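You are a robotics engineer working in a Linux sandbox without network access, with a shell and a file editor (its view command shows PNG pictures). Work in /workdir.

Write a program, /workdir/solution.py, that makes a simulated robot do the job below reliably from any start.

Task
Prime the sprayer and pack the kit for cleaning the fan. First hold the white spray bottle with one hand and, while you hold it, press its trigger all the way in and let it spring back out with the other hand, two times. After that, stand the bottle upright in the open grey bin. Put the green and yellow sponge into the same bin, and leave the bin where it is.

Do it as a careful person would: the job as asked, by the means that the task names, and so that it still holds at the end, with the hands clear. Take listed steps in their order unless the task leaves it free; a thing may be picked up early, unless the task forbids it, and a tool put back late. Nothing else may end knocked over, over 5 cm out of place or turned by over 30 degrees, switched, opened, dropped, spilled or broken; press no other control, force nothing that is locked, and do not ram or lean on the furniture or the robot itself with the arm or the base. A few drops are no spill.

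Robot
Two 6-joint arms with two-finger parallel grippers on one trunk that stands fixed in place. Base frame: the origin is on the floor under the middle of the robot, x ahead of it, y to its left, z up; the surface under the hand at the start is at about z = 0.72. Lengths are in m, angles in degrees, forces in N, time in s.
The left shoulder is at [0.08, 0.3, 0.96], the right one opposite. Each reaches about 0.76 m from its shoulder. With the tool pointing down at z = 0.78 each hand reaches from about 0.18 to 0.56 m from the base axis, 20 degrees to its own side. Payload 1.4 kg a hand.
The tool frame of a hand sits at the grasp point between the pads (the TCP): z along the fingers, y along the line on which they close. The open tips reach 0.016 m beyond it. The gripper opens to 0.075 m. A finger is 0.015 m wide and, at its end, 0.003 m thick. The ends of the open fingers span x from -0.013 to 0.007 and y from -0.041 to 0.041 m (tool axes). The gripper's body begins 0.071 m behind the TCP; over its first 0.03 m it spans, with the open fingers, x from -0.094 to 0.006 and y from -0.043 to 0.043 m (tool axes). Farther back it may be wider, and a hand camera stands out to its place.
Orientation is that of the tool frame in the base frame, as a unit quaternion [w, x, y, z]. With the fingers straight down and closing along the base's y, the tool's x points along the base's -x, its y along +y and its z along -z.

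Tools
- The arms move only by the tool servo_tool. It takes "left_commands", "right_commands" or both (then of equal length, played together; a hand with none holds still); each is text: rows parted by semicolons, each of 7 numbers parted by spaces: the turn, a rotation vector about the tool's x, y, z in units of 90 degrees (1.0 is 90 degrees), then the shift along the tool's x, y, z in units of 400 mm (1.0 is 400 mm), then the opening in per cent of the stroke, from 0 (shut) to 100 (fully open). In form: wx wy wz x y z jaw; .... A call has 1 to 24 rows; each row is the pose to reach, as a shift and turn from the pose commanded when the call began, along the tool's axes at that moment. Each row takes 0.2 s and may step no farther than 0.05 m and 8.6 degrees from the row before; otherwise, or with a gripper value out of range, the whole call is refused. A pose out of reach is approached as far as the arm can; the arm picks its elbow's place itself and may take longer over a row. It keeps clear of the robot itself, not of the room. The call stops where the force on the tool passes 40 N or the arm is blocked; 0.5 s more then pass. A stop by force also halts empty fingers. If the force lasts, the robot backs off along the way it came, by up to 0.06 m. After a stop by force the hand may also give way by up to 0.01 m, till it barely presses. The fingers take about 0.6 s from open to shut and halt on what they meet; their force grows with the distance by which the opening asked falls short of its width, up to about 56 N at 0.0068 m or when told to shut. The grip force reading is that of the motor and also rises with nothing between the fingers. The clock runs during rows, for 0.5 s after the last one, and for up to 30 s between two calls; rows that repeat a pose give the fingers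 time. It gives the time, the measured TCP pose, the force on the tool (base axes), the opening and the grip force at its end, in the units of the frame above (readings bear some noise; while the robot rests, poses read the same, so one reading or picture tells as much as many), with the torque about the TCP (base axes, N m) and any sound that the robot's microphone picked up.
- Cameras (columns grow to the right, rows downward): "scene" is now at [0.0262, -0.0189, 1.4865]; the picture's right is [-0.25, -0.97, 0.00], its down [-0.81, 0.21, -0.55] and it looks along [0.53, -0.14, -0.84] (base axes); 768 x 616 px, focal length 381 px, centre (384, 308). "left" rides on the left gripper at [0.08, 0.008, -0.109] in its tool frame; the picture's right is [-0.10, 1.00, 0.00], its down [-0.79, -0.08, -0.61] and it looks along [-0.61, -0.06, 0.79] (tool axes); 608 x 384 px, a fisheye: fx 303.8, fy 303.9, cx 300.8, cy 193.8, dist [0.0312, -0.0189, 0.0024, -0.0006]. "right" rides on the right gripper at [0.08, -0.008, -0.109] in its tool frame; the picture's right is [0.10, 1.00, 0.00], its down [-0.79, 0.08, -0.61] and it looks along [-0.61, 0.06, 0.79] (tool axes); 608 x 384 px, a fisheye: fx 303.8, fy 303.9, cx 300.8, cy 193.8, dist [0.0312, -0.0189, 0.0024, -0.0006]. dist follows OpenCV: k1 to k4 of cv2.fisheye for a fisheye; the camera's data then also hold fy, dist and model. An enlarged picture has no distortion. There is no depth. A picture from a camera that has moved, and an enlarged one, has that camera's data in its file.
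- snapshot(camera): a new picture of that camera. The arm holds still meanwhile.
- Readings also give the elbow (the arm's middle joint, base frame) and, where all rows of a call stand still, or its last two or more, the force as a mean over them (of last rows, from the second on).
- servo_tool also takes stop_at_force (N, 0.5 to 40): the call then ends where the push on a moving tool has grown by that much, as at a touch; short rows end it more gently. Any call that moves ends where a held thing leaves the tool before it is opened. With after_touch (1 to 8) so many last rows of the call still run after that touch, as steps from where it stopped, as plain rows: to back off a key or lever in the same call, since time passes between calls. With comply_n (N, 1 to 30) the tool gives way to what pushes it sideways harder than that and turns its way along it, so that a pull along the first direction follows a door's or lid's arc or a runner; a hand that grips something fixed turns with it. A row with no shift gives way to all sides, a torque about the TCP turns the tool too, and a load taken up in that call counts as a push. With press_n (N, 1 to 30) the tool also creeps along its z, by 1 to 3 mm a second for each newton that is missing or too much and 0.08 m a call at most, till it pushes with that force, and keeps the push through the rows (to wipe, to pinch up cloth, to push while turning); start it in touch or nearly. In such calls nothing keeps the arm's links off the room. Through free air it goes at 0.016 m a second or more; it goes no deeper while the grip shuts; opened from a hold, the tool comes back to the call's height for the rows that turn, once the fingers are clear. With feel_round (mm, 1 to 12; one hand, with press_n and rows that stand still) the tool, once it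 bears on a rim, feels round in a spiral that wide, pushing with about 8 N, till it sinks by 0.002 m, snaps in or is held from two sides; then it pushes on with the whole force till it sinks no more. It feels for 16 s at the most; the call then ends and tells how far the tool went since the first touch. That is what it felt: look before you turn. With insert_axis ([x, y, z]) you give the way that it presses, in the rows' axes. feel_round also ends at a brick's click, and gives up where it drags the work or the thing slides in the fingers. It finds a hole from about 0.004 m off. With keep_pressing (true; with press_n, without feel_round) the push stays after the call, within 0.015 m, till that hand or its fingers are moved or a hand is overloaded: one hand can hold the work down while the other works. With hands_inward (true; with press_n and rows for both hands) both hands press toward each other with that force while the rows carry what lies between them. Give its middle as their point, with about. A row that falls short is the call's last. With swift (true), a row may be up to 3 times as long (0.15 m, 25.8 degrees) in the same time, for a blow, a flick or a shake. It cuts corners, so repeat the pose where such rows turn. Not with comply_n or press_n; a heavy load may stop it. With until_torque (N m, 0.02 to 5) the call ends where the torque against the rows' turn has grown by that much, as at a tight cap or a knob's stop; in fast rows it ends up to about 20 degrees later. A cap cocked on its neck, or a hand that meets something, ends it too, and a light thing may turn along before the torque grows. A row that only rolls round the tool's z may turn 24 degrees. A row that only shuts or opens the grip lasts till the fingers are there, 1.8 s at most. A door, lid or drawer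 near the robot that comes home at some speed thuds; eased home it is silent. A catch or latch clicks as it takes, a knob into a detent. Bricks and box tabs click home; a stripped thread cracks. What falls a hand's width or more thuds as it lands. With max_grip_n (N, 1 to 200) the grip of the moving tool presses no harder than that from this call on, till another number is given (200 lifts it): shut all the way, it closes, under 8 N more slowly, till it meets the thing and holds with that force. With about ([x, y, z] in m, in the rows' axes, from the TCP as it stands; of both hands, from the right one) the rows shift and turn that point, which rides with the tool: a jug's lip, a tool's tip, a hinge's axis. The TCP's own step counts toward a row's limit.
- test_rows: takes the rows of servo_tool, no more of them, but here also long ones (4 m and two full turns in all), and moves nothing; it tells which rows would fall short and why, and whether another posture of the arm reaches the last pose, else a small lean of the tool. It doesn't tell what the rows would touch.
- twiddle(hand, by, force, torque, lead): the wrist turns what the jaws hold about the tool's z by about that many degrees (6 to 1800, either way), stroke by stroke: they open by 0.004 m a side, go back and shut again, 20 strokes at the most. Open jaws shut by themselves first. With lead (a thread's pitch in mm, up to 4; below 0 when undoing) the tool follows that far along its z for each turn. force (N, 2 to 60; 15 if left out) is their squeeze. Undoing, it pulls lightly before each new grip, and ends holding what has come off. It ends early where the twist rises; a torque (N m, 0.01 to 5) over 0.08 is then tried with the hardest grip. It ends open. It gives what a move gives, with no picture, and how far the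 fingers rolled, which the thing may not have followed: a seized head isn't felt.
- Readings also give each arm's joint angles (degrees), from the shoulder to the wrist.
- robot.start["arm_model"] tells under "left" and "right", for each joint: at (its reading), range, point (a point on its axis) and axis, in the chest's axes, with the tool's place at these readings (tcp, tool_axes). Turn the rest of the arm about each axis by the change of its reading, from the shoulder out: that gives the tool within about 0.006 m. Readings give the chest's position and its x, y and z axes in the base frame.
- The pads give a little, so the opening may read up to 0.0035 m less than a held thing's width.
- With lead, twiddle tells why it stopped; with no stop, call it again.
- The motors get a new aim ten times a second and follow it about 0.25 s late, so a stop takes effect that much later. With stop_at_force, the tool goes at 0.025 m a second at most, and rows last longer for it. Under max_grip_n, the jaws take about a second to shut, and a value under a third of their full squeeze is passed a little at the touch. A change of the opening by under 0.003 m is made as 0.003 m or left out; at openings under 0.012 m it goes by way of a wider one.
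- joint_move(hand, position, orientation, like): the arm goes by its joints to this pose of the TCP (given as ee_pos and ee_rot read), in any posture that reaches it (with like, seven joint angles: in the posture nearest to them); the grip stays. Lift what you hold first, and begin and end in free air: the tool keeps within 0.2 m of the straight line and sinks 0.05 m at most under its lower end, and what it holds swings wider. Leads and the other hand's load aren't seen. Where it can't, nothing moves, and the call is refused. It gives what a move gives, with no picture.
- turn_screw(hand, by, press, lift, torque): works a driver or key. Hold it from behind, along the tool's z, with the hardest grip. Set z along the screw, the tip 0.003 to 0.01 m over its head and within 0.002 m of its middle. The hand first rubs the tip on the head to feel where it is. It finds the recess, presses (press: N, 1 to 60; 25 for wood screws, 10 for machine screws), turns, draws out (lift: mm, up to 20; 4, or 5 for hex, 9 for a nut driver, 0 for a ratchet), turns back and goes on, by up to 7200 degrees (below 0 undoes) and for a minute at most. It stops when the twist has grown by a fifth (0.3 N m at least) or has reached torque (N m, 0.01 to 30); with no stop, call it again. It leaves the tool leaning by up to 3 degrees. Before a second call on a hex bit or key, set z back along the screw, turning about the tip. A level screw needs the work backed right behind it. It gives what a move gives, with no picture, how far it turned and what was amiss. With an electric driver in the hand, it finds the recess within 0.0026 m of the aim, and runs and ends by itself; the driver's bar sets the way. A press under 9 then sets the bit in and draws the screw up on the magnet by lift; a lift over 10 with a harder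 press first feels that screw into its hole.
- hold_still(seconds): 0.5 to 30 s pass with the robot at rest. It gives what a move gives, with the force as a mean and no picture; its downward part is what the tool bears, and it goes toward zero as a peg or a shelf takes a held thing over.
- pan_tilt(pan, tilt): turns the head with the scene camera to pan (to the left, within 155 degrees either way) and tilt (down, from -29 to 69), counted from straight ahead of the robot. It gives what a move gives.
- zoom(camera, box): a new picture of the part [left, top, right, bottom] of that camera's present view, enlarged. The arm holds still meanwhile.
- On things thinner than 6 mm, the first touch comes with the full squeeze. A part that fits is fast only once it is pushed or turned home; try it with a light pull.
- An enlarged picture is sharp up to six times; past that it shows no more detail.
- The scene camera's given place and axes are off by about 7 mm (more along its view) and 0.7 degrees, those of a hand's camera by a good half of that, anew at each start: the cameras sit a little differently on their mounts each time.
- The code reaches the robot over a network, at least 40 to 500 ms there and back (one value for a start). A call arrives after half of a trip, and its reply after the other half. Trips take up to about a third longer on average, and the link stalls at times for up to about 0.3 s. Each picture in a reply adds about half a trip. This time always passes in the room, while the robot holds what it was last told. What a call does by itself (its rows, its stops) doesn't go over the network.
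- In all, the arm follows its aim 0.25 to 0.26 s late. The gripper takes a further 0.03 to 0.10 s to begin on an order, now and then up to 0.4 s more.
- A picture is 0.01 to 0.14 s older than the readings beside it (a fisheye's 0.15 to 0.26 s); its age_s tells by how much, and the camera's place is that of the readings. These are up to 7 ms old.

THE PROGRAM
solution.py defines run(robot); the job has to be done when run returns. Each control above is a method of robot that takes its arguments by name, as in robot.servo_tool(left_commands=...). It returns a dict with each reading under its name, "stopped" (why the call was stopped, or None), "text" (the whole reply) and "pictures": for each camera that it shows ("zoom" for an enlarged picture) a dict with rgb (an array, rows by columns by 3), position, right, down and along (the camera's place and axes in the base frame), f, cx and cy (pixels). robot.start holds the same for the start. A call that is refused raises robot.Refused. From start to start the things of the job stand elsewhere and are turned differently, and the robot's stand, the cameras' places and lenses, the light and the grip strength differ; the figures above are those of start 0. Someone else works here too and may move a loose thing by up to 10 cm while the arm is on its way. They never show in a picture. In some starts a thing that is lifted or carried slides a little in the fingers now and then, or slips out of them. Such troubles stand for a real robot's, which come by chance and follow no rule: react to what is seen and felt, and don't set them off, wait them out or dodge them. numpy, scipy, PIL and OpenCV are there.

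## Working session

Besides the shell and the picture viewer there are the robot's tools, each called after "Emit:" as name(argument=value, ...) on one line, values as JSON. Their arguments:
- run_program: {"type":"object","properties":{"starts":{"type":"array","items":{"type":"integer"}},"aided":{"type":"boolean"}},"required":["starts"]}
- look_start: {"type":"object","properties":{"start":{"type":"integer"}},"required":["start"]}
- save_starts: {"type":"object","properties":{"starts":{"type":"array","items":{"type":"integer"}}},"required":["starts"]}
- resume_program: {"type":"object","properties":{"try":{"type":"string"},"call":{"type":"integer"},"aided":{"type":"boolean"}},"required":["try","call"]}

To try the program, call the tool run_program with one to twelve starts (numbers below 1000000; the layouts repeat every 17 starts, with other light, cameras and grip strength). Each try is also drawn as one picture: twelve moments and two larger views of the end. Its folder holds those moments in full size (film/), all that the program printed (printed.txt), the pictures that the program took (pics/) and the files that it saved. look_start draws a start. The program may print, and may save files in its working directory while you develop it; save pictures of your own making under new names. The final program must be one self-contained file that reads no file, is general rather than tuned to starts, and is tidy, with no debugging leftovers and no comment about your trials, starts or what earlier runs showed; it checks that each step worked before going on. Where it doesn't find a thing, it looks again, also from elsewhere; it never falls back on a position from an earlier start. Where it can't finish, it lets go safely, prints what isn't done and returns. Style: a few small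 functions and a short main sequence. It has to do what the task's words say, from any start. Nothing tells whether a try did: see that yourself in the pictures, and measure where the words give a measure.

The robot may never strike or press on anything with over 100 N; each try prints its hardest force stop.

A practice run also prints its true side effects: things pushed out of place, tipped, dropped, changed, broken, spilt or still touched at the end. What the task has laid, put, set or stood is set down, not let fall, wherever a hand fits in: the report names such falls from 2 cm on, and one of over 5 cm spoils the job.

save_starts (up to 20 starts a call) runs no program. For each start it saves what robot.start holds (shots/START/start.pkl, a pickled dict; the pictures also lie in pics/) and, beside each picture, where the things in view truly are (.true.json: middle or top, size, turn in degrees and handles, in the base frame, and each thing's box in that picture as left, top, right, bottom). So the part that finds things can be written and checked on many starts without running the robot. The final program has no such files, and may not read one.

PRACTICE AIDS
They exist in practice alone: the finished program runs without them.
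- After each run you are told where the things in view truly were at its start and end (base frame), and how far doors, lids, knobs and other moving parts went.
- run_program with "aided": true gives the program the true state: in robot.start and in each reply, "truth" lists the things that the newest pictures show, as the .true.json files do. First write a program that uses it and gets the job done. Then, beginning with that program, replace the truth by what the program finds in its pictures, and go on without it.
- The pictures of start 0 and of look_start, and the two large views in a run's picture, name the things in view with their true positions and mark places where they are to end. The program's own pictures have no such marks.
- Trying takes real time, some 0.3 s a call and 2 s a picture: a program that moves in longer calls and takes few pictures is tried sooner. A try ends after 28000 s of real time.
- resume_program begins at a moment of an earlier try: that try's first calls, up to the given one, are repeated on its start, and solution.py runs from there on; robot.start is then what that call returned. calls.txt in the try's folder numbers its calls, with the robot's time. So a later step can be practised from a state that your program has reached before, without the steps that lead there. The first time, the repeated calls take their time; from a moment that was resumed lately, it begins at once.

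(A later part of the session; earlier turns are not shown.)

```bash
cd /workdir && ls -la . src dev && cat src/a_geo.py && cat src/c_rig.py
```

```text
.:
total 48
drwxr-xr-x  9 agent agent 4096 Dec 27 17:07 .
drwxr-xr-x 22 root  root  4096 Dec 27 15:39 ..
drwxr-xr-x  2 agent agent 4096 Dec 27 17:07 dev
drwxr-xr-x  2 agent agent 4096 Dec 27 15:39 pics
drwxr-xr-x 29 agent agent 4096 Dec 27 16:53 runs
drwxr-xr-x 19 agent agent 4096 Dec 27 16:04 shots
-rw-r--r--  1 agent agent 8875 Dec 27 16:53 solution.py
drwxr-xr-x  2 agent agent 4096 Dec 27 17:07 src
drwxr-xr-x  3 agent agent 4096 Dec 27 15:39 start0
drwxr-xr-x  2 agent agent 4096 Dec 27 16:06 tmp

dev:
total 148
drwxr-xr-x 2 agent agent 4096 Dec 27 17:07 .
drwxr-xr-x 9 agent agent 4096 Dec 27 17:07 ..
-rw-r--r-- 1 agent agent 6006 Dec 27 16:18 base.py
-rw-r--r-- 1 agent agent  440 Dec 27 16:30 data.py
-rw-r--r-- 1 agent agent 1536 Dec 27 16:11 ex1.py
-rw-r--r-- 1 agent agent 1272 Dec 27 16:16 ex2.py
-rw-r--r-- 1 agent agent  998 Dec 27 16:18 ex3.py
-rw-r--r-- 1 agent agent 2690 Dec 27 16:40 ex4.py
-rw-r--r-- 1 agent agent  909 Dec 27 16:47 ex5.py
-rw-r--r-- 1 agent agent 1124 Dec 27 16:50 ex6.py
-rw-r--r-- 1 agent agent  840 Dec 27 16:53 ex7.py
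-rw-r--r-- 1 agent agent  327 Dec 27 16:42 exh.py
-rw-r--r-- 1 agent agent 3741 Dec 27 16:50 geo.py
-rw-r--r-- 1 agent agent 1407 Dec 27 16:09 kin.py
-rw-r--r-- 1 agent agent  877 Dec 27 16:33 layouts.py
-rw-r--r-- 1 agent agent  535 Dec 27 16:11 mont.py
-rw-r--r-- 1 agent agent 4294 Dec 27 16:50 rig.py
-rw-r--r-- 1 agent agent 9260 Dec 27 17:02 see.py
-rw-r--r-- 1 agent agent 1388 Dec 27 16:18 t1.py
-rw-r--r-- 1 agent agent  887 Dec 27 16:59 t10.py
-rw-r--r-- 1 agent agent 1098 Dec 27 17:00 t11.py
-rw-r--r-- 1 agent agent  893 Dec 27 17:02 t12.py
-rw-r--r-- 1 agent agent 1355 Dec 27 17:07 t13.py
-rw-r--r-- 1 agent agent  991 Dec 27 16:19 t2.py
-rw-r--r-- 1 agent agent  978 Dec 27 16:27 t3.py
-rw-r--r-- 1 agent agent  889 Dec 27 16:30 t4.py
-rw-r--r-- 1 agent agent 1936 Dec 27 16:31 t5.py
-rw-r--r-- 1 agent agent 1144 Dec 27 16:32 t6.py
-rw-r--r-- 1 agent agent  959 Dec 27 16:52 t7.py
-rw-r--r-- 1 agent agent  943 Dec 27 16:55 t8.py
-rw-r--r-- 1 agent agent 1260 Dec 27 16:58 t9.py
-rw-r--r-- 1 agent agent 5288 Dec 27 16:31 vis.py

src:
total 48
drwxr-xr-x 2 agent agent  4096 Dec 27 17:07 .
drwxr-xr-x 9 agent agent  4096 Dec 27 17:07 ..
-rw-r--r-- 1 agent agent  6260 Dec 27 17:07 a_geo.py
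-rw-r--r-- 1 agent agent 10061 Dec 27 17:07 b_see.py
-rw-r--r-- 1 agent agent  6183 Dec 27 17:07 c_rig.py
-rw-r--r-- 1 agent agent  5705 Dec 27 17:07 d_plan.py
-rw-r--r-- 1 agent agent  1968 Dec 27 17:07 z_dev.py
"""Prime the spray bottle with two hands, stand it in the grey bin and add the sponge."""
from collections import namedtuple
from itertools import product

import cv2
import numpy as np
from scipy.spatial.transform import Rotation

SIDE = {'left': 1, 'right': -1}
TABLE = 0.72


class Trouble(Exception):
    """A step did not work."""


# ------------------------------------------------------------------ geometry

def frame(position, R=np.eye(3)):
    T = np.eye(4)
    T[:3, :3], T[:3, 3] = R, position
    return T


def rot(axis, degrees):
    c, s = np.cos(np.radians(degrees)), np.sin(np.radians(degrees))
    i, j = {'x': (1, 2), 'y': (2, 0), 'z': (0, 1)}[axis]
    R = np.eye(3)
    R[i, i], R[j, j], R[j, i], R[i, j] = c, c, s, -s
    return R


def turn(vector):
    return Rotation.from_rotvec(vector, degrees=True).as_matrix()


def tool_rot(heading, pitch):
    """The tool points along heading and pitch degrees down; it closes sideways, its camera below."""
    return rot('z', heading) @ rot('y', 90 + pitch)


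def point(T, p):
    return np.asarray(p) @ T[:3, :3].T + T[:3, 3]


def shifted(T, shift):
    return frame(T[:3, 3] + shift, T[:3, :3])


def raised(T, height):
    return shifted(T, [0, 0, height])


def backed(T, distance):
    return T @ frame([0, 0, -distance])


def wrap(degrees):
    return (degrees + 180) % 360 - 180


def yaw(T):
    return np.degrees(np.arctan2(T[1, 0], T[0, 0]))


def ramp(value, zero, one):
    return np.clip((value - zero) / (one - zero), 0, 1)


def gap(A, B):
    """Shift and turn from pose A to pose B, in A's axes."""
    D = np.linalg.inv(A) @ B
    return D[:3, 3], Rotation.from_matrix(D[:3, :3]).as_rotvec(degrees=True)


def steps(A, B, length, angle):
    shift, twist = gap(A, B)
    return max(np.linalg.norm(shift) / length, np.linalg.norm(twist) / angle)


def between(A, B, part):
    shift, twist = gap(A, B)
    return A @ frame(shift * part, turn(twist * part))


def line(A, B, length=0.03, angle=6.0):
    n = int(steps(A, B, length, angle)) + 1
    return [between(A, B, k / n) for k in range(1, n + 1)]


def smooth(corners, pace):
    """Poses along a chain of corners, starting and ending slowly."""
    marks = np.cumsum([0] + [steps(A, B, pace, 250 * pace) + 1e-6 for A, B in zip(corners, corners[1:])])
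    time = np.linspace(0, 1, int(marks[-1]) + 4)[1:]
    parts = np.interp(marks[-1] * (time - 0.1 * np.sin(2 * np.pi * time)), marks, range(len(marks)))
    legs = np.minimum(parts.astype(int), len(corners) - 2)
    return [between(corners[k], corners[k + 1], part - k) for k, part in zip(legs, parts)]


# ------------------------------------------------------------------ the arms

UPPER, FORE, FORE_UP, WRIST, HAND, OFFSET = 0.264, 0.245, 0.06, 0.074, 0.1663, 0.044
LOWEST = np.array([-120, -88, 22, -88, -88, -118])
HIGHEST = np.array([120, 118, 175, 88, 88, 118])
STIFFNESS = np.array([80, 70, 80, 10.5, 10.5, 10.5])  # N m per radian


def first_joint(hand):
    return np.array([0.06, 0.3 * SIDE[hand], 0.96])


def joints(hand, q):
    """A point on each joint's axis, the axes, and the tool's pose."""
    A = rot('z', q[0])
    shoulder = first_joint(hand) + A @ [0.02, 0, 0]
    elbow = shoulder + A @ rot('y', q[1]) @ [0, 0, UPPER]
    wrist = elbow + A @ rot('y', q[1] + q[2] - 90) @ [FORE, 0, FORE_UP]
    B = A @ rot('y', q[1] + q[2] + q[3] - 90)
    knuckle = wrist + B @ [WRIST, 0, 0]
    R = B @ rot('z', q[4]) @ rot('y', 90) @ rot('z', q[5])
    points = np.array([first_joint(hand), shoulder, elbow, wrist, knuckle, knuckle])
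    axes = np.array([A[:, 2], A[:, 1], A[:, 1], A[:, 1], B[:, 2], R[:, 2]])
    return points, axes, frame(knuckle + R @ [OFFSET, 0, HAND], R)


def fk(hand, q):
    return joints(hand, q)[2]


def ik(hand, T):
    """Joint angles for a tool pose; beyond the reach the arm comes out stretched."""
    x, y, z = point(T, [-OFFSET, 0, -HAND]) - first_joint(hand)
    swing = np.degrees(np.arctan2(y, x))
    M = rot('z', -swing) @ T[:3, :3]
    bend = np.degrees(np.arcsin(np.clip(M[1, 2], -1, 1)))
    pitch = np.arctan2(-M[2, 2], M[0, 2])
    N = (rot('y', np.degrees(pitch)) @ rot('z', bend) @ rot('y', 90)).T @ M
    out, up = np.hypot(x, y) - 0.02 - WRIST * np.cos(pitch), z + WRIST * np.sin(pitch)
    fore = np.hypot(FORE, FORE_UP)
    fold = np.arccos(np.clip((out ** 2 + up ** 2 - UPPER ** 2 - fore ** 2) / (2 * UPPER * fore), -1, 1))
    lean = np.degrees(np.arctan2(out, up) - np.arctan2(fore * np.sin(fold), UPPER + fore * np.cos(fold)))
    elbow = np.degrees(fold + np.arctan2(FORE_UP, FORE))
    roll = np.degrees(np.arctan2(N[1, 0], N[0, 0]))
    return np.array([swing, lean, elbow, wrap(np.degrees(pitch) + 90 - lean - elbow), bend, roll])


def slack(q):
    """Degrees left to each joint's nearer limit."""
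    return np.minimum(q - LOWEST, HIGHEST - q)


def sag(hand, q, load):
    """By how much the soft joints must be commanded ahead to bear a weight at the tool."""
    points, axes, T = joints(hand, q)
    return np.degrees(load * np.cross(axes, T[:3, 3] - points)[:, 2] / STIFFNESS)


def strain(hand, T, load=0.0):
    """Cost of a pose: its sag in metres, more near a joint's limit, infinite beyond it."""
    q = ik(hand, T)
    led = q + sag(hand, q, load)
    least = min(slack(q).min(), slack(led).min())
    if least < 3:
        return np.inf
    return np.linalg.norm((fk(hand, led) - T)[:3, 3]) + 0.02 * ramp(least, 20, 3)


def home(hand):
    return frame([0.24, 0.48 * SIDE[hand], 1.10], tool_rot(45 * SIDE[hand], 30))


def way_home(hand, T):
    """Straight up, levelling the hand as far as the reach demands, then round to the arm's own side."""
    path = [T]
    swing = rot('z', ik(hand, T)[0])
    while T[2, 3] < 1.095:
        T = raised(T, 0.02)
        for attempt in range(30):
            if slack(ik(hand, T))[1:4].min() > 8:
                break
            T = shifted(frame(T[:3, 3], turn(-2 * swing[:, 1]) @ T[:3, :3]), -0.001 * attempt * swing[:, 0])
        path += line(path[-1], T)
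    first, last = ik(hand, T), ik(hand, home(hand))
    fine = [fk(hand, first + (last - first) * part) for part in np.linspace(0, 1, 200)]
    for pose in fine:
        if steps(path[-1], pose, 0.032, 6.5) > 1:
            path.append(pose)
    return path + [home(hand)]


# ------------------------------------------------------------------ moving and looking

class Rig:
    """The robot, with what each hand is asked for (goal) and what its motors are told (aim)."""

    def __init__(self, robot):
        self.robot, self.state = robot, robot.start
        self.goal = {hand: self.pose(hand) for hand in SIDE}
        self.aim = dict(self.goal)
        self.trim = {hand: np.zeros(6) for hand in SIDE}
        self.load = {hand: 0.0 for hand in SIDE}
        self.jaw = {hand: 100 for hand in SIDE}
        self.mount = {hand: np.zeros(3) for hand in SIDE}
        self.places = {}

    def pose(self, hand):
        w, x, y, z = self.state[hand + '_ee_rot']
        return frame(self.state[hand + '_ee_pos'], Rotation.from_quat([x, y, z, w]).as_matrix())

    def width(self, hand):
        return self.state[hand + '_width']

    def command(self, hand, T, load):
        q = ik(hand, T)
        return fk(hand, q + sag(hand, q, load) + self.trim[hand])

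    def move(self, hand, path, loads=None, **options):
        """Follow a path of poses while bearing the loads; False if the robot stopped on the way."""
        loads = [self.load[hand]] * len(path) if loads is None else loads
        rows = [self.aim[hand]]
        for T, load in zip(path, loads):
            rows += line(rows[-1], self.command(hand, T, load), 0.046, 8)
        self.goal[hand], self.load[hand] = path[-1], loads[-1]
        for k in range(1, len(rows), 24):
            gaps = [gap(self.aim[hand], T) for T in rows[k:k + 24]]
            text = '; '.join(' '.join(f'{v:.5f}' for v in (*(w / 90), *(d / 0.4), self.jaw[hand])) for d, w in gaps)
            self.state = self.robot.servo_tool(**{hand + '_commands': text}, **options)
            self.aim[hand] = rows[k:k + 24][-1]
            record(self, hand)  #DEV
            if self.state['stopped'] or any('out of reach' in key for key in self.state):
                note('STOP', hand, self.state['stopped'], [key for key in self.state if 'reach' in key])  #DEV
                self.goal[hand] = self.aim[hand] = self.pose(hand)
                self.trim[hand], self.load[hand] = np.zeros(6), 0.0
                return False
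        return True

    def glide(self, hand, *corners, pace=0.018):
        return self.move(hand, smooth([self.goal[hand], *corners], pace))

    def settle(self, hand, within=0.003):
        """Work off what friction and sag have left between the goal and the reading."""
        for _ in range(3):
            if steps(self.goal[hand], self.pose(hand), within, 2) < 1:
                break
            self.trim[hand] = self.trim[hand] + 0.9 * (ik(hand, self.goal[hand]) - ik(hand, self.pose(hand)))
            if not self.move(hand, [self.goal[hand]] * 2):
                return False
        return True

    def grip(self, hand, jaw, force=200):
        self.jaw[hand] = jaw
        return self.move(hand, [self.goal[hand]] * (4 if force == 200 else 7), max_grip_n=force)

    def come(self, hand, T):
        """From home to a pose, arriving from above."""
        return self.move(hand, way_home(hand, T)[::-1])

    def leave(self, hand, back=0.0):
        """Draw back along the fingers and go home."""
        for _ in range(3):
            start = backed(self.goal[hand], back)
            self.trim[hand] = np.zeros(6)
            if self.move(hand, line(self.goal[hand], start, 0.018) + way_home(hand, start)[1:]):
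                return
            back = 0.02
        raise Trouble(f'the {hand} hand is caught')

    def look_ahead(self, pan, tilt):
        self.state = self.robot.pan_tilt(pan=pan, tilt=tilt)

    def picture(self, camera):
        reply = self.robot.snapshot(camera=camera)
        truth(self, reply)  #DEV
        picture = dict(reply['pictures'][camera])
        if camera in SIDE:
            picture['position'] = picture['position'] + self.pose(camera)[:3, :3] @ self.mount[camera]
        return picture

    def close_up(self, picture, thing, T):
        centre = point(T, thing.centre)
        u, v = project(picture, centre)
        half = max(52, 1.3 * thing.radius * picture['f'] / np.dot(centre - picture['position'], picture['along']))
        rows, columns = picture['rgb'].shape[:2]
        u, v = np.clip(u, half, columns - half), np.clip(v, half, rows - half)
        cut = np.clip([u - half, v - half, u + half, v + half], 0, [columns, rows, columns, rows])
        return self.robot.zoom(camera='scene', box=[int(edge) for edge in cut])['pictures']['zoom']


HEAD_VIEWS = [(5, 56), (-22, 52), (30, 52), (5, 42)]


def locate(rig, thing):
    """Find the thing with the head's camera, turning the head if it does not show."""
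    for pan, tilt in HEAD_VIEWS:
        if np.abs(np.subtract(rig.state['head pan, tilt'], (pan, tilt))).max() > 2:
            rig.look_ahead(pan, tilt)
        picture = rig.picture('scene')
        for guess in search(picture, thing):
            T, overlap = fit(rig.close_up(picture, thing, guess), thing, guess, ON_TABLE)
            note('locate', thing.name, T[:2, 3], '%.0f' % yaw(T), '%.2f' % overlap)  #DEV
            if overlap > (0.5 if thing is BOTTLE else 0.65):
                rig.places[thing.name] = T
                return T
    raise Trouble(f'the {thing.name} is not to be seen standing on the table')


def sight(rig, hand, thing, T):
    """The thing's pose as the hand's camera sees it, or None if it is not near T."""
    picture = rig.picture(hand)
    seen, overlap = fit(picture, thing, match(picture, thing, [T], level=False)[1], FROM_HAND)
    note('sight', hand, thing.name, ((point(seen, thing.centre) - point(T, thing.centre)) * 1000).round(), gap(T, seen)[1].round(1), '%.2f' % overlap)  #DEV
    return seen if overlap > 0.55 else None


def align_camera(rig, hand):
    """Learn from the open fingertips how far the hand's camera sits off its given place."""
    T, picture = rig.pose(hand), rig.picture(hand)
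    seen, overlap = fit(picture, FINGERS, T, np.array([0.004, 0.004, 0.004, 0, 0, 0]))
    note('mount', hand, (gap(T, seen)[0] * 1000).round(1), '%.2f' % overlap)  #DEV
    if overlap > 0.8:
        rig.mount[hand] = rig.mount[hand] - gap(T, seen)[0]
```

```bash
cd /workdir && cat src/b_see.py && cat src/d_plan.py && cat src/z_dev.py
```

```text
# ------------------------------------------------------------------ shapes and colours
# A shape is a list of convex solids (corners in m, share of the thing's colour) or a plane that parts two shapes.

Split = namedtuple('Split', 'axis at low high')
Thing = namedtuple('Thing', 'name shape colour white centre radius yaws size weight')


def box(xs, ys, zs):
    return np.array(list(product(xs, ys, zs))) / 1000


def slab(profile, half_width):
    return np.array([(x, y, z) for x, z in profile for y in (-half_width, half_width)]) / 1000


def drum(radius, low, high):
    around = np.linspace(0, 2 * np.pi, 24, endpoint=False)
    return np.array([(radius * np.cos(a), radius * np.sin(a), z) for a in around for z in (low, high)]) / 1000


def back_to_front(shape, eye):
    if not isinstance(shape, Split):
        return shape
    far, near = (shape.low, shape.high) if eye[shape.axis] > shape.at / 1000 else (shape.high, shape.low)
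    return back_to_front(far, eye) + back_to_front(near, eye)


def sprayer_shape(pull=0.0):
    """The bottle's top, with x toward the nozzle and the trigger pulled by so many degrees."""
    pivot = np.array([0.038, 0, 0.248])
    blade = [(33, 246), (39.5, 246), (47, 217), (40, 217)], [(40, 217), (47, 217), (43.5, 197), (38.5, 197)]
    trigger = [((slab(part, 6.5) - pivot) @ rot('y', pull).T + pivot, 1) for part in blade]
    column = Split(2, 204, [(drum(14, 190, 204), 0)], [(drum(16.5, 204, 223), 1), (drum(11, 223, 236), 1)])
    head = [(slab([(-20, 236), (15, 236), (46, 247), (46, 270), (-20, 270)], 13.5), 0)]
    tail = [(slab([(-40, 228), (-36, 225), (-20, 236), (-20, 270), (-29, 263)], 13.5), 0)]
    nozzle = [(box((46, 60), (-8, 8), (249.5, 264.5)), 1)]
    return Split(0, -20, tail, Split(2, 240, Split(0, 18, column, trigger), Split(0, 46, head, nozzle)))


def sponge_shape():
    return [(np.vstack([box((-46, 46), (-28, 28), (0, 32)), box((-43, 43), (-31, 31), (0, 32))]), 1)]


def bin_shape():
    walls, opening = box((-115, 115), (-73, 73), (0, 126)), box((-117, 117), (-74, 74), (126,))
    return [(walls, 0.5), (opening, 1), (box((-115,), (-73, 73), (15, 126)), 1)]


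def finger_shape():
    sections = [((-4, 7), 3, 16), ((-35, 7), 12, -20), ((-63, 7), 26, -52)]
    return [(np.vstack([box(xs, (side * 37.5, side * (37.5 + thick)), (z,)) for xs, thick, z in sections[k:k + 2]]), 1)
            for side in (1, -1) for k in (0, 1)]


def teal(r, g, b):
    return ramp(1 - 2 * (r + 0.03) / (g + b + 0.06), 0.12, 0.28) * ramp((b + 0.01) / (g + 0.01), 0.78, 0.87)


def green_or_yellow(r, g, b):
    green = ramp((g - r) / (g + 0.05), 0.08, 0.2) * ramp((g - b) / (g + 0.05), 0.06, 0.14)
    return np.maximum(green, ramp((g - b) / (g + 0.05), 0.2, 0.34) * ramp(g / (r + 0.01), 0.65, 0.75))


def grey(r, g, b):
    bluish = ramp((b - r) / (b + r + 0.05), 0.015, 0.045) * ramp(g, 0.95, 0.85)
    return np.maximum(bluish, ramp(g, 0.5, 0.4) * ramp(b / (r + 0.01), 0.75, 0.85))


def black(r, g, b):
    return ramp(g, 0.7, 0.5) * ramp(r / (g + 0.02), 1.7, 1.3)


BOTTLE = Thing('bottle', sprayer_shape(), teal, 85, np.array([0.015, 0, 0.23]), 0.075, range(0, 360, 15),
               np.array([0.11, 0.058, 0.27]), 8.0)
SPONGE = Thing('sponge', sponge_shape(), green_or_yellow, 60, np.array([0, 0, 0.015]), 0.08, range(0, 180, 15),
               np.array([0.09, 0.06, 0.032]), 0.0)
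BIN = Thing('bin', bin_shape(), grey, 55, np.array([0, 0, 0.08]), 0.2, range(-80, 91, 10),
            np.array([0.235, 0.15, 0.128]), None)
FINGERS = Thing('fingers', finger_shape(), black, 50, np.array([0.035, 0, 0.016]), 0.06, None, None, None)


# ------------------------------------------------------------------ vision

def project(picture, points):
    x, y, z = (np.dot(points - np.array(picture['position']), picture[axis]) for axis in ('right', 'down', 'along'))
    scale = 1 / np.maximum(z, 1e-3)
    if picture.get('model') == 'fisheye':
        off = np.hypot(x, y) + 1e-12
        angle = np.arctan2(off, z)
        scale = angle * np.polyval([*picture['dist'][::-1], 1], angle ** 2) / off
    return np.stack([picture['cx'] + picture['f'] * scale * x,
                     picture['cy'] + picture.get('fy', picture['f']) * scale * y], -1)


class View:
    """A square, undistorted cut of a picture, centred on a point."""

    def __init__(self, picture, centre, radius, n):
        self.eye, self.n = np.array(picture['position']), n
        distance = np.linalg.norm(centre - self.eye)
        self.f = distance * n / 2 / radius
        along = (centre - self.eye) / distance
        right = np.cross(picture['down'], along)
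        right /= np.linalg.norm(right)
        self.R = np.c_[right, np.cross(along, right), along]
        grid = np.stack(np.meshgrid(range(n), range(n)), -1)
        source = (project(picture, self.eye + self.rays(grid)) - 0.5).astype(np.float32)
        shrink = np.linalg.norm(source[n // 2, n // 2 + 1] - source[n // 2, n // 2])
        rgb = cv2.GaussianBlur(picture['rgb'].astype(np.float32), (0, 0), np.clip(0.4 * shrink, 0.6, 4))
        self.rgb = cv2.remap(rgb, source, None, cv2.INTER_LINEAR)
        self.valid = ((source >= 0) & (source <= np.array(rgb.shape[1::-1]) - 1)).all(-1).astype(np.float32)

    def rays(self, pixels):
        xy = (np.asarray(pixels) - (self.n - 1) / 2) / self.f
        return np.concatenate([xy, np.ones_like(xy[..., :1])], -1) @ self.R.T

    def at_height(self, pixel, z):
        ray = self.rays(pixel)
        return self.eye + ray * (z - self.eye[2]) / min(ray[2], -0.05)

    def mask(self, thing):
        """Where the thing's colour shows, judged against the brightest part of the cut."""
        pixels = self.rgb[self.valid > 0]
        if len(pixels) == 0:
            return self.valid
        level = pixels.min(1)
        white = np.median(pixels[level >= np.percentile(level, thing.white)], 0) + 1
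        return (thing.colour(*np.moveaxis(self.rgb / white, -1, 0)) * self.valid).astype(np.float32)

    def draw(self, shape, T, outline=False):
        fine = np.zeros((3 * self.n, 3 * self.n), np.uint8)
        for corners, share in back_to_front(shape, point(np.linalg.inv(T), self.eye)):
            p = (point(T, corners) - self.eye) @ self.R
            pixels = 3 * (self.f * p[:, :2] / np.maximum(p[:, 2:], 0.01) + self.n / 2) - 0.5
            hull = cv2.convexHull(np.round(16 * pixels).astype(np.int32))
            cv2.fillConvexPoly(fine, hull, 255 if outline else int(255 * share), shift=4)
        return cv2.resize(fine, (self.n, self.n), interpolation=cv2.INTER_AREA).astype(np.float32) / 255


def blur(image, width):
    return cv2.GaussianBlur(image, (0, 0), width)


def descend(misfit, spread, step):
    """Gauss-Newton on a difference picture, coarse to fine; spread is how far each number may be off."""
    x, free = np.zeros(len(spread)), np.flatnonzero(spread)
    for width in (5, 2.5, 1):
        def residual(v):
            return np.r_[blur(misfit(v), width).ravel(), 0.5 * v[free] / spread[free]]
        now = residual(x)
        for _ in range(5):
            slopes = np.stack([(residual(x + d) - residual(x - d)) / (2 * d.sum()) for d in np.diag(step)[free]], 1)
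            move = np.zeros_like(x)
            move[free] = -np.linalg.solve(slopes.T @ slopes, slopes.T @ now)
            then, trial = min(((residual(x + k * move), x + k * move) for k in (0.4, 1, 2)), key=lambda t: t[0] @ t[0])
            gain = 1 - (then @ then) / (now @ now + 1e-9)
            if gain > 0:
                now, x = then, trial
            if gain < 0.01:
                break
    return x


def match(picture, thing, poses, level):
    """The best of some poses with one centre, slid over the picture (on its level, or across the view)."""
    centre = point(poses[0], thing.centre)
    view = View(picture, centre, 1.7 * thing.radius, 102)
    seen, found = blur(view.mask(thing), 1), []
    for T in poses:
        drawn = blur(view.draw(thing.shape, T), 1)[21:-21, 21:-21]
        miss, _, corner, _ = cv2.minMaxLoc(cv2.matchTemplate(seen, drawn, cv2.TM_SQDIFF))
        pixel = np.add(corner, 29.5)
        across = view.eye + view.rays(pixel) * np.linalg.norm(centre - view.eye)
        place = view.at_height(pixel, centre[2]) if level else across
        found.append((miss / ((drawn ** 2).sum() + 1), shifted(T, place - centre)))
    return min(found, key=lambda f: f[0])


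ON_TABLE = np.array([0.03, 0.03, 0, 0, 0, 15])
FROM_HAND = np.array([0.03, 0.03, 0.03, 1.5, 1.5, 3])


def fit(picture, thing, T, spread):
    """The pose near T at which the shape covers its colour best, and the overlap from 0 to 1."""
    view = View(picture, point(T, thing.centre), thing.radius, 120)
    seen = view.mask(thing)

    def nudged(x):
        return T @ frame(thing.centre + x[:3], turn(x[3:])) @ frame(-thing.centre)

    step = np.r_[[thing.radius / 80] * 3, 1.5, 1.5, 1.5]
    best = nudged(descend(lambda x: view.draw(thing.shape, nudged(x)) * view.valid - seen, spread, step))
    drawn = view.draw(thing.shape, best)
    near = cv2.dilate(view.draw(thing.shape, best, outline=True), np.ones((9, 9))) * view.valid
    overlap = (np.minimum(drawn, seen) * near).sum() / ((np.maximum(drawn, seen) * near).sum() + 10)
    SHOWN.append((view, drawn, seen, overlap))  #DEV
    return best, overlap


def search(picture, thing):
    """Likely poses of the thing on the table before the robot, best first."""
    z = TABLE + thing.centre[2]
    wide = View(picture, np.array([0.48, 0.03, z]), 0.6, 400)
    _, _, stats, middles = cv2.connectedComponentsWithStats((wide.mask(thing) > 0.5).astype(np.uint8))
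    found = []
    for k in 1 + np.argsort(-stats[1:, cv2.CC_STAT_AREA])[:25]:
        p = wide.at_height(middles[k], z)
        if p[0] > 0.12 and np.hypot(*p[:2]) < 0.9 and stats[k, cv2.CC_STAT_AREA] > (30 * thing.radius) ** 2:
            poses = [frame(p, rot('z', a)) @ frame(-thing.centre) for a in thing.yaws]
            found.append(match(picture, thing, poses, level=True))
    return [T for miss, T in sorted(found, key=lambda f: f[0])[:3] if miss < 0.7]


# ------------------------------------------------------------------ planning

HAND_BALLS = np.array([  # x, y, z and radius in the tool's frame
    *((x, side * y, z, r) for side in (1, -1) for x, y, z, r in
      [(0, 0.039, 0.008, 0.008), (-0.015, 0.044, -0.025, 0.018), (-0.02, 0.042, -0.05, 0.022), (-0.06, 0.042, -0.05, 0.022)]),
    (-0.044, 0, -0.085, 0.055), (-0.044, 0, -0.13, 0.045), (0.04, 0, -0.115, 0.012), (0.085, 0, -0.12, 0.02)])
GRIP_HEIGHT = 0.253
STRAIN_LIMIT = 0.08


def distance(thing, T, points):
    """From points to the box round a thing."""
    beyond = np.abs(point(np.linalg.inv(T), points) - [0, 0, thing.size[2] / 2]) - thing.size / 2
    return np.linalg.norm(np.maximum(beyond, 0), axis=-1)


def others(rig, thing):
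    return [(t, rig.places[t.name]) for t in (BIN, BOTTLE, SPONGE) if t is not thing and t.name in rig.places]


def hand_room(hand, T, obstacles):
    """The least distance of the hand and forearm from the obstacles."""
    elbow, wrist, knuckle = joints(hand, ik(hand, T))[0][2:5]
    centres = np.vstack([point(T, HAND_BALLS[:, :3]), knuckle, np.linspace(wrist, elbow, 4)])
    radii = np.r_[HAND_BALLS[:, 3], [0.045] * 5]
    return min((distance(thing, place, centres) - radii).min() for thing, place in obstacles)


def foot_room(thing, T, obstacles):
    """The least distance of the thing's foot from the obstacles."""
    rim = np.array(list(product((-0.5, -0.25, 0, 0.25, 0.5), (-0.5, 0, 0.5), (0.02,)))) * thing.size
    return min(distance(other, place, point(T, rim)).min() for other, place in obstacles)


def grips(thing, final):
    """Tool poses in the thing's frame: across the bottle's head or the sponge's width, from either end."""
    if thing is BOTTLE:
        return [frame([0, 0, GRIP_HEIGHT], tool_rot(end, pitch)) for end in (0, 180) for pitch in (30, 35, 40, 45)]
    offset, pitches = (0.012, (54, 62, 70)) if final else (0, (55, 65, 75, 85))
    return [frame([0, 0, 0.019], rot('z', end)) @ frame([-offset, 0, 0], tool_rot(0, pitch))
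            for end in (0, 180) for pitch in pitches]


def effort(rig, hand, thing, T):
    """Cost of taking up or setting down the thing with the tool at T."""
    cost = max(strain(hand, raised(T, 0.04), thing.weight), strain(hand, T), strain(hand, backed(T, 0.09)))
    if cost == np.inf:
        return cost
    room = min(hand_room(hand, pose, others(rig, thing)) for pose in (T, backed(T, 0.045), backed(T, 0.09)))
    return cost + 0.03 * ramp(room, 0.04, 0.012) if room > 0.012 else np.inf


def pinch_pose(T):
    """Where the left hand has the trigger and the collar between its fingers, coming from its own side."""
    side = np.sign(point(np.linalg.inv(T), first_joint('left'))[1])
    return T @ frame([0.0155, 0.008 * side, 0.209], tool_rot(-90 * side, 0))


def way_in(rig, grip):
    """Tool poses for the held bottle: high beside the bin, over its middle, and standing at its far end."""
    heading = rot('z', 0 if grip[0, 2] > 0 else 180)
    route = []
    for x, y, z in [(-0.04, 0.135, 0.16), (-0.04, -0.008, 0.16), (0.03, -0.012, 0.025)]:
        route.append(rig.places['bin'] @ frame([x, y, z], heading) @ grip)
    for k, _ in product((0, 1), range(10)):
        if strain('right', route[k], BOTTLE.weight) > STRAIN_LIMIT:
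            route[k] = shifted(route[k], [-0.01, 0, 0])
    return route


def final_grip(rig, thing, T):
    """The right hand's best grip for the rest of the job, with its cost."""
    options = []
    for grip in grips(thing, final=True):
        cost = effort(rig, 'right', thing, T @ grip)
        if thing is BOTTLE and cost < np.inf:
            pinch = raised(pinch_pose(T), 0.025)
            cost = max(cost, *(strain('right', pose, BOTTLE.weight) for pose in way_in(rig, grip)), strain('left', pinch), strain('left', backed(pinch, 0.12)))
        options.append((cost, grip))
    return min(options, key=lambda option: option[0])


def free_spots(rig, thing):
    """Poses on the table beside the bin where the thing has room and the right hand could take it."""
    spots = []
    for x, y in product(np.arange(-0.11, 0.06, 0.04), np.arange(0.15, 0.46, 0.025)):
        p = point(rig.places['bin'], [x, y, 0])
        for heading in (-15, 0, 15, 30, 45, 75, 90):
            T = frame(p, rot('z', heading))
            room = foot_room(thing, T, others(rig, thing))
            if room > 0.02 and np.linalg.norm((p - first_joint('right'))[:2]) < 0.66:
                cost = final_grip(rig, thing, T)[0] + 0.03 * ramp(room, 0.05, 0.02)
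                if cost < np.inf:
                    spots.append((cost, T))
    return spots


def plan_relay(rig, thing, T):
    """Hand, grip, twist and spot for bringing the thing into the right hand's reach.

    With a twist the jaws close askew on the bottle's head and so turn it into line with the hand.
    """
    spots, plans = free_spots(rig, thing), []
    for hand, grip in product(SIDE, grips(thing, final=False)):
        twists = (0, 12, -12, 24, -24, 34, -34) if thing is BOTTLE else (0,)
        first, twist = min((effort(rig, hand, thing, T @ frame([0, 0, 0], rot('z', a)) @ grip) + abs(a) / 1500, a)
                           for a in twists)
        if first == np.inf:
            continue
        for (later, spot), flip in product(spots, (0, 180)):
            spot = spot @ frame([0, 0, 0], rot('z', flip))
            second = effort(rig, hand, thing, spot @ grip)
            plans.append((first ** 3 + second ** 3 + later ** 3, hand, grip, twist, spot))
    plans = [plan for plan in plans if plan[0] < np.inf]
    if not plans:
        raise Trouble(f'no hand can take the {thing.name} where it is')
    return min(plans, key=lambda plan: plan[0])[1:]

import pickle, time
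np.set_printoptions(precision=3, suppress=True, linewidth=170)
SHOWN, LOG, TRUTH, NOTES = [], [], {}, []
def note(*a):
    NOTES.append(' '.join(str(x) for x in ('%5.1f' % (LOG[-1]['time_s'] if LOG else 0),) + a))
def record(rig, hand):
    LOG.append(dict({k: v for k, v in rig.state.items() if k not in ('pictures', 'text')}, hand=hand, aim=rig.aim[hand], goal=rig.goal[hand], load=rig.load[hand], trim=rig.trim[hand]))
def truth(rig, reply):
    TRUTH.clear(); TRUTH.update({t['name']: t for t in reply.get('truth', [])})
def show(rig, hand, tag):
    g, p = rig.goal[hand], rig.pose(hand)
    note(tag, hand, p[:3, 3], 'err', ((p - g)[:3, 3] * 1000).round(0), 'lead %.0f' % (1000 * np.linalg.norm((rig.aim[hand] - p)[:3, 3])), 'F', rig.state[hand + '_wrist_force'], 'w', rig.state[hand + '_width'], rig.state[hand + '_grasp_force'])
def tell(name='spray bottle'):
    t = TRUTH.get(name)
    if t: note('      truth', name, t['centre'], t.get('foot_top_z'), 'tilt', t.get('tilt'), 'yaw', t.get('yaw'), 'trig', TRUTH.get('spray bottle trigger', {}).get('now'))
def overlay(view, drawn, seen, score):
    im = cv2.resize(np.clip(255 * (view.rgb / 255) ** 0.7, 0, 255).astype(np.uint8), (240, 240), interpolation=cv2.INTER_CUBIC)
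    for m, c in ((seen, (255, 255, 0)), (drawn, (255, 0, 0))):
        m = (cv2.resize(m, (240, 240)) > 0.55).astype(np.uint8)
        im[(m - cv2.erode(m, np.ones((3, 3)))) > 0] = c
    cv2.putText(im, '%.2f' % score, (2, 14), 0, 0.5, (255, 255, 255), 1)
    return im
def sheet(items, name, cols=6):
    ims = [overlay(*s) for s in items]
    ims += [ims[0] * 0] * (-len(ims) % cols)
    cv2.imwrite(name, np.vstack([np.hstack(ims[k:k + cols]) for k in range(0, len(ims), cols)])[..., ::-1])
_run = run
def run(robot):
    try:
        _run(robot)
    finally:
        open('notes.txt', 'w').write('\n'.join(NOTES) + '\n')
        pickle.dump(LOG, open('log.pkl', 'wb'))
        if SHOWN: sheet(SHOWN, 'fits.png')
```

```bash
cd /workdir && cat dev/t13.py dev/layouts.py dev/data.py dev/ex6.py dev/ex7.py dev/rig.py dev/mont.py; ls runs; ls runs/012_start16; cat shots/0/*.true.json 2>/dev/null | head -50; ls shots/0 shots/0/pics
```

```text
import sys; sys.path.insert(0,'dev')
src=''.join(open('src/'+f).read() for f in ('a_geo.py','b_see.py','c_rig.py','d_plan.py'))+'\ndef run(r): pass\n'+open('src/z_dev.py').read()
exec(src)
import layouts
class R: pass
for s,tr in layouts.layouts().items():
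    rig=R(); t=tr['spray bottle']; Rz=rot('z',t['yaw']+180)
    B=frame(np.r_[t['centre'][:2],.72]-Rz@[.0055,0,0],Rz)
    S=frame(np.r_[tr['sponge']['centre'][:2],.72],rot('z',layouts.sponge_yaw(tr['sponge'])))
    N=frame(np.r_[tr['parts bin']['centre'][:2],.72])
    rig.places=dict(bottle=B,sponge=S,bin=N)
    t0=time.time()
    out='%2d direct %.3f'%(s,final_grip(rig,BOTTLE,B)[0])
    try:
        hand,grip,twist,spot=plan_relay(rig,BOTTLE,B)
        pitch=lambda g: np.degrees(np.arcsin(-g[2,2]))
        c,g2=final_grip(rig,BOTTLE,spot)
        out+=' %s p%.0f tw%3d first %.3f | spot %s %4.0f second %.3f later %.3f p%.0f room %.3f pack %s'%(hand,pitch(grip),twist,effort(rig,hand,BOTTLE,B@frame([0,0,0],rot('z',twist))@grip),(spot-N)[:2,3],yaw(spot),effort(rig,hand,BOTTLE,spot@grip),c,pitch(g2),foot_room(BOTTLE,spot,others(rig,BOTTLE)),np.array([strain('right',p,8) for p in way_in(rig,g2)]))
    except Trouble as e: out+=str(e)
    rig.places['bottle']=N@frame([0.03,-0.012,0])
    out+=' | sponge %.3f'%final_grip(rig,SPONGE,S)[0]
    print(out,'%.0fs'%(time.time()-t0),flush=True)
import json,glob,numpy as np
def layouts():
    L={}
    for s in range(17):
        tr={}
        for f in glob.glob(f'shots/{s}/pics/*.true.json'):
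            for t in json.load(open(f))['things']: tr[t['name']]=t
        L[s]=tr
    return L
def sponge_yaw(t):
    c=np.array(t['corners'])[:,:2]
    e=[c[1]-c[0],c[2]-c[1]]
    e=max(e,key=np.linalg.norm)
    return (np.degrees(np.arctan2(e[1],e[0]))+90)%180-90
if __name__=='__main__':
    for s,tr in layouts().items():
        def g(n):
            t=tr.get(n)
            if t is None: return '        none       '
            y=t['yaw'] if 'yaw' in t else sponge_yaw(t)
            if n=='spray bottle': y=(y+360)%360-180
            return '%6.3f %6.3f %5.0f'%(t['centre'][0],t['centre'][1],y)
        print('%2d'%s,'bottle',g('spray bottle'),'| sponge',g('sponge'),'| bin',g('parts bin'), '| knob',g('speed knob'))
import pickle, glob, numpy as np
def load():
    D={}
    for d in ['runs/004_start2','runs/004_start6']+sorted(glob.glob('runs/005_start*')):
        L=pickle.load(open(d+'/log.pkl','rb'))
        pics=[list(r['pictures'].values())[0] for r in L if r.get('pictures')]
        tr={}
        for r in L:
            for t in r.get('truth',[]): tr[t['name']]=t
        D[int(d.split('start')[1])]=(pics,tr)
    return dict(sorted(D.items()))
def run(robot):
    b = Rig(robot)
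    go_home(b)
    b.call('pan_tilt', pan=5, tilt=56)
    tr, pic = truth(b)
    B = bottle_T(tr['spray bottle'])
    h = 'right'
    grasp = frame([0.0, 0, 0.256], tool_rot(0, 30))
    G = B @ grasp
    pre = G @ frame([0, 0, -0.09])
    b.move(h, arc(h, b.goal[h], shifted(pre, [0, 0, 0.04]))); b.show(h)
    b.glide(h, pre); b.settle(h); b.show(h)
    b.call('snapshot', camera=h)
    b.glide(h, G); b.show(h); b.settle(h); b.show(h)
    b.call('snapshot', camera=h)
    b.move(h, [G] * 5, jaw=0); b.show(h, 'shut'); tell(b, h)
    b.move(h, [G] * 10, load=7); b.show(h, 'load'); tell(b, h)
    b.glide(h, shifted(G, [0, 0, 0.03]), load=8); b.show(h, 'lift'); tell(b, h)
    b.settle(h); b.show(h, 'settled'); tell(b, h)
    for x, y, z, az in [(0.45, 0.05, 0.76, 45), (0.45, 0.0, 0.87, 90), (0.4, -0.1, 0.88, 0), (0.40, 0.1, 0.80, 30), (0.45, 0.12, 0.75, 45)]:
        ok = b.glide(h, frame([x, y, z], rot('z', az)) @ grasp); b.show(h, 'go'); tell(b, h)
        if not ok: break
        b.settle(h); b.show(h, 'settled'); tell(b, 'scene')
    pickle.dump(b.log, open('log.pkl', 'wb'))
def run(robot):
    b = Rig(robot)
    h = 'right'
    for x, y, pitch in [(0.48, -0.10, 80), (0.50, -0.09, 62), (0.33, -0.12, 80)]:
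        G = frame([x, y, 0.74], tool_rot(30, pitch))
        b.move(h, arc(h, b.goal[h], shifted(G, [0, 0, 0.13])), jaw=0)
        b.glide(h, G); b.settle(h)
        last = None
        for k in range(1, 40):
            last = b.pose(h)
            ok = b.move(h, [shifted(G, [0, 0, -0.03 - 0.005 * k])] * 3)
            aim = b.log[-1]['aim'][h]
            d, w = gap(last, aim)
            msg = (k, '%.0f mm %.1f deg' % (1000 * np.linalg.norm(d), np.linalg.norm(w)), (ik(h, aim) - ik(h, last)).round(1), b.state[h + '_wrist_force'])
            if k % 4 == 0 or not ok: print(*msg)
            if not ok: break
        b.glide(h, shifted(G, [0, 0, 0.13]))
    pickle.dump(b.log, open('log.pkl', 'wb'))

STIFFNESS = np.array([80, 60, 80, 11, 11, 11.])

def shifted(T, d):
    return frame(T[:3, 3] + d, T[:3, :3])

def lead(hand, q, load):
    slope = np.array([fk(hand, q + d)[2, 3] - fk(hand, q - d)[2, 3] for d in np.eye(6) * 0.5]) / np.radians(1)
    return np.degrees(slope * load / STIFFNESS)

class Rig:
    def __init__(self, robot):
        self.robot, self.state = robot, robot.start
        self.aim = {h: self.pose(h) for h in SIDE}
        self.goal = dict(self.aim)
        self.trim = {h: np.zeros(6) for h in SIDE}
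        self.load = {h: 0.0 for h in SIDE}
        self.jaw = {h: 100 for h in SIDE}
        self.log = []
    def pose(self, hand):
        return pose_of(self.state, hand)
    def call(self, name, **kw):
        r = getattr(self.robot, name)(**kw)
        if 'left_ee_pos' in r:
            self.state = r
        self.log.append(dict(r, aim=dict(self.aim), name=name))
        return r
    def command(self, hand, T, load):
        q = ik(hand, T)
        return fk(hand, q + lead(hand, q, load) + self.trim[hand])
    def move(self, hand, path, load=None, jaw=None, **kw):
        loads = np.linspace(self.load[hand], self.load[hand] if load is None else load, len(path) + 1)[1:]
        self.jaw[hand] = self.jaw[hand] if jaw is None else jaw
        rows = [self.aim[hand]]
        for T, w in zip(path, loads):
            rows += line(rows[-1], self.command(hand, T, w), 0.045, 8)
        self.goal[hand], self.load[hand] = path[-1], loads[-1]
        for k in range(1, len(rows), 24):
            steps = [gap(self.aim[hand], T) for T in rows[k:k + 24]]
            text = '; '.join(' '.join('%.5f' % v for v in (*(w / 90), *(d / 0.4), self.jaw[hand])) for d, w in steps)
            self.aim[hand] = rows[k:k + 24][-1]
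            r = self.call('servo_tool', **{hand + '_commands': text}, **kw)
            if r['stopped'] or any('out of reach' in key for key in r):
                print('STOP', r['stopped'], [key for key in r if 'reach' in key])
                self.aim[hand] = self.goal[hand] = self.pose(hand)
                self.trim[hand], self.load[hand] = np.zeros(6), 0.0
                return False
        return True
    def glide(self, hand, T, pace=0.015, **kw):
        A = self.goal[hand]
        d, w = gap(A, T)
        n = int(max(np.linalg.norm(d) / pace, np.linalg.norm(w) / (250 * pace))) + 3
        s = (1 - np.cos(np.linspace(0, np.pi, n + 1)[1:])) / 2
        return self.move(hand, [A @ frame(d * k, Rot.from_rotvec(np.radians(w) * k).as_matrix()) for k in s], **kw)
    def settle(self, hand, tol=0.002, tries=3):
        for _ in range(tries):
            d, w = gap(self.goal[hand], self.pose(hand))
            if np.linalg.norm(d) < tol and np.linalg.norm(w) < 1.5:
                break
            self.trim[hand] = self.trim[hand] + 0.9 * (ik(hand, self.goal[hand]) - ik(hand, self.pose(hand)))
            if not self.move(hand, [self.goal[hand]] * 2):
                return False
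        return True
    def show(self, hand, tag=''):
        g, p = self.goal[hand], self.pose(hand)
        print(tag, hand, 't%.0f' % self.state['time_s'], 'err', ((p - g)[:3, 3] * 1000).round(0), 'dq', (ik(hand, p) - ik(hand, g)).round(1), 'F', self.state[hand + '_wrist_force'], 'w', self.state[hand + '_width'], self.state[hand + '_grasp_force'])

def go_home(b):
    for h in SIDE:
        A = b.pose(h)
        x, y, z0 = A[:3, 3]
        path, pitch = [A], 90
        for z in np.arange(z0 + 0.015, 1.12, 0.015):
            while margin(h, frame([x, y, z], tool_rot(0, pitch))) < 8:
                pitch -= 1
            path += line(path[-1], frame([x, y, z], tool_rot(0, pitch)))
        H = frame([0.24, 0.48 * SIDE[h], 1.10], tool_rot(45 * SIDE[h], 30))
        b.move(h, path[1:] + arc(h, path[-1], H))

def truth(b, cam='scene'):
    r = b.call('snapshot', camera=cam)
    return {t['name']: t for t in r['truth']}, r['pictures'][cam]

def bottle_T(t):
    R = rot('z', t['yaw'] + 180)
    return frame(np.r_[t['centre'][:2], t['foot_top_z'][0]] - R @ [0.0055, 0, 0], R)

def tell(b, cam):
    tr, pic = truth(b, cam)
    t = tr.get('spray bottle')
    print('      bottle', t and (t['centre'], t['foot_top_z'], 'tilt', t['tilt'], 'yaw', t['yaw']), 'trig', tr.get('spray bottle trigger', {}).get('now'))
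    return t
import sys
from PIL import Image
def mont(files, out, cols=2, scale=1.0, flip=False):
    ims=[Image.open(f).convert('RGB') for f in files]
    ims=[i.resize((int(i.width*scale),int(i.height*scale)),Image.LANCZOS) for i in ims]
    w=max(i.width for i in ims); h=max(i.height for i in ims)
    im=Image.new('RGB',(w*cols,h*((len(ims)+cols-1)//cols)))
    for j,i in enumerate(ims): im.paste(i,((j%cols)*w,(j//cols)*h))
    im.save(out)
if __name__=='__main__':
    mont(sys.argv[4:], sys.argv[1], int(sys.argv[2]), float(sys.argv[3]))
002_start3
003_start3
004_start13
004_start2
004_start6
004_start9
005_start0
005_start1
005_start10
005_start11
005_start12
005_start13
005_start3
005_start4
005_start5
005_start7
005_start8
005_start9
006_start3
007_start16
008_start16
009_start16
010_start16
011_start16
012_start16
013_start16
014_start16
calls.txt
film
film.png
log.pkl
pics
printed.txt
solution.py
shots/0:
pics
start.pkl

shots/0/pics:
000_left.json
000_left.png
000_left.true.json
000_right.json
000_right.png
000_right.true.json
000_scene.json
000_scene.png
000_scene.true.json
```

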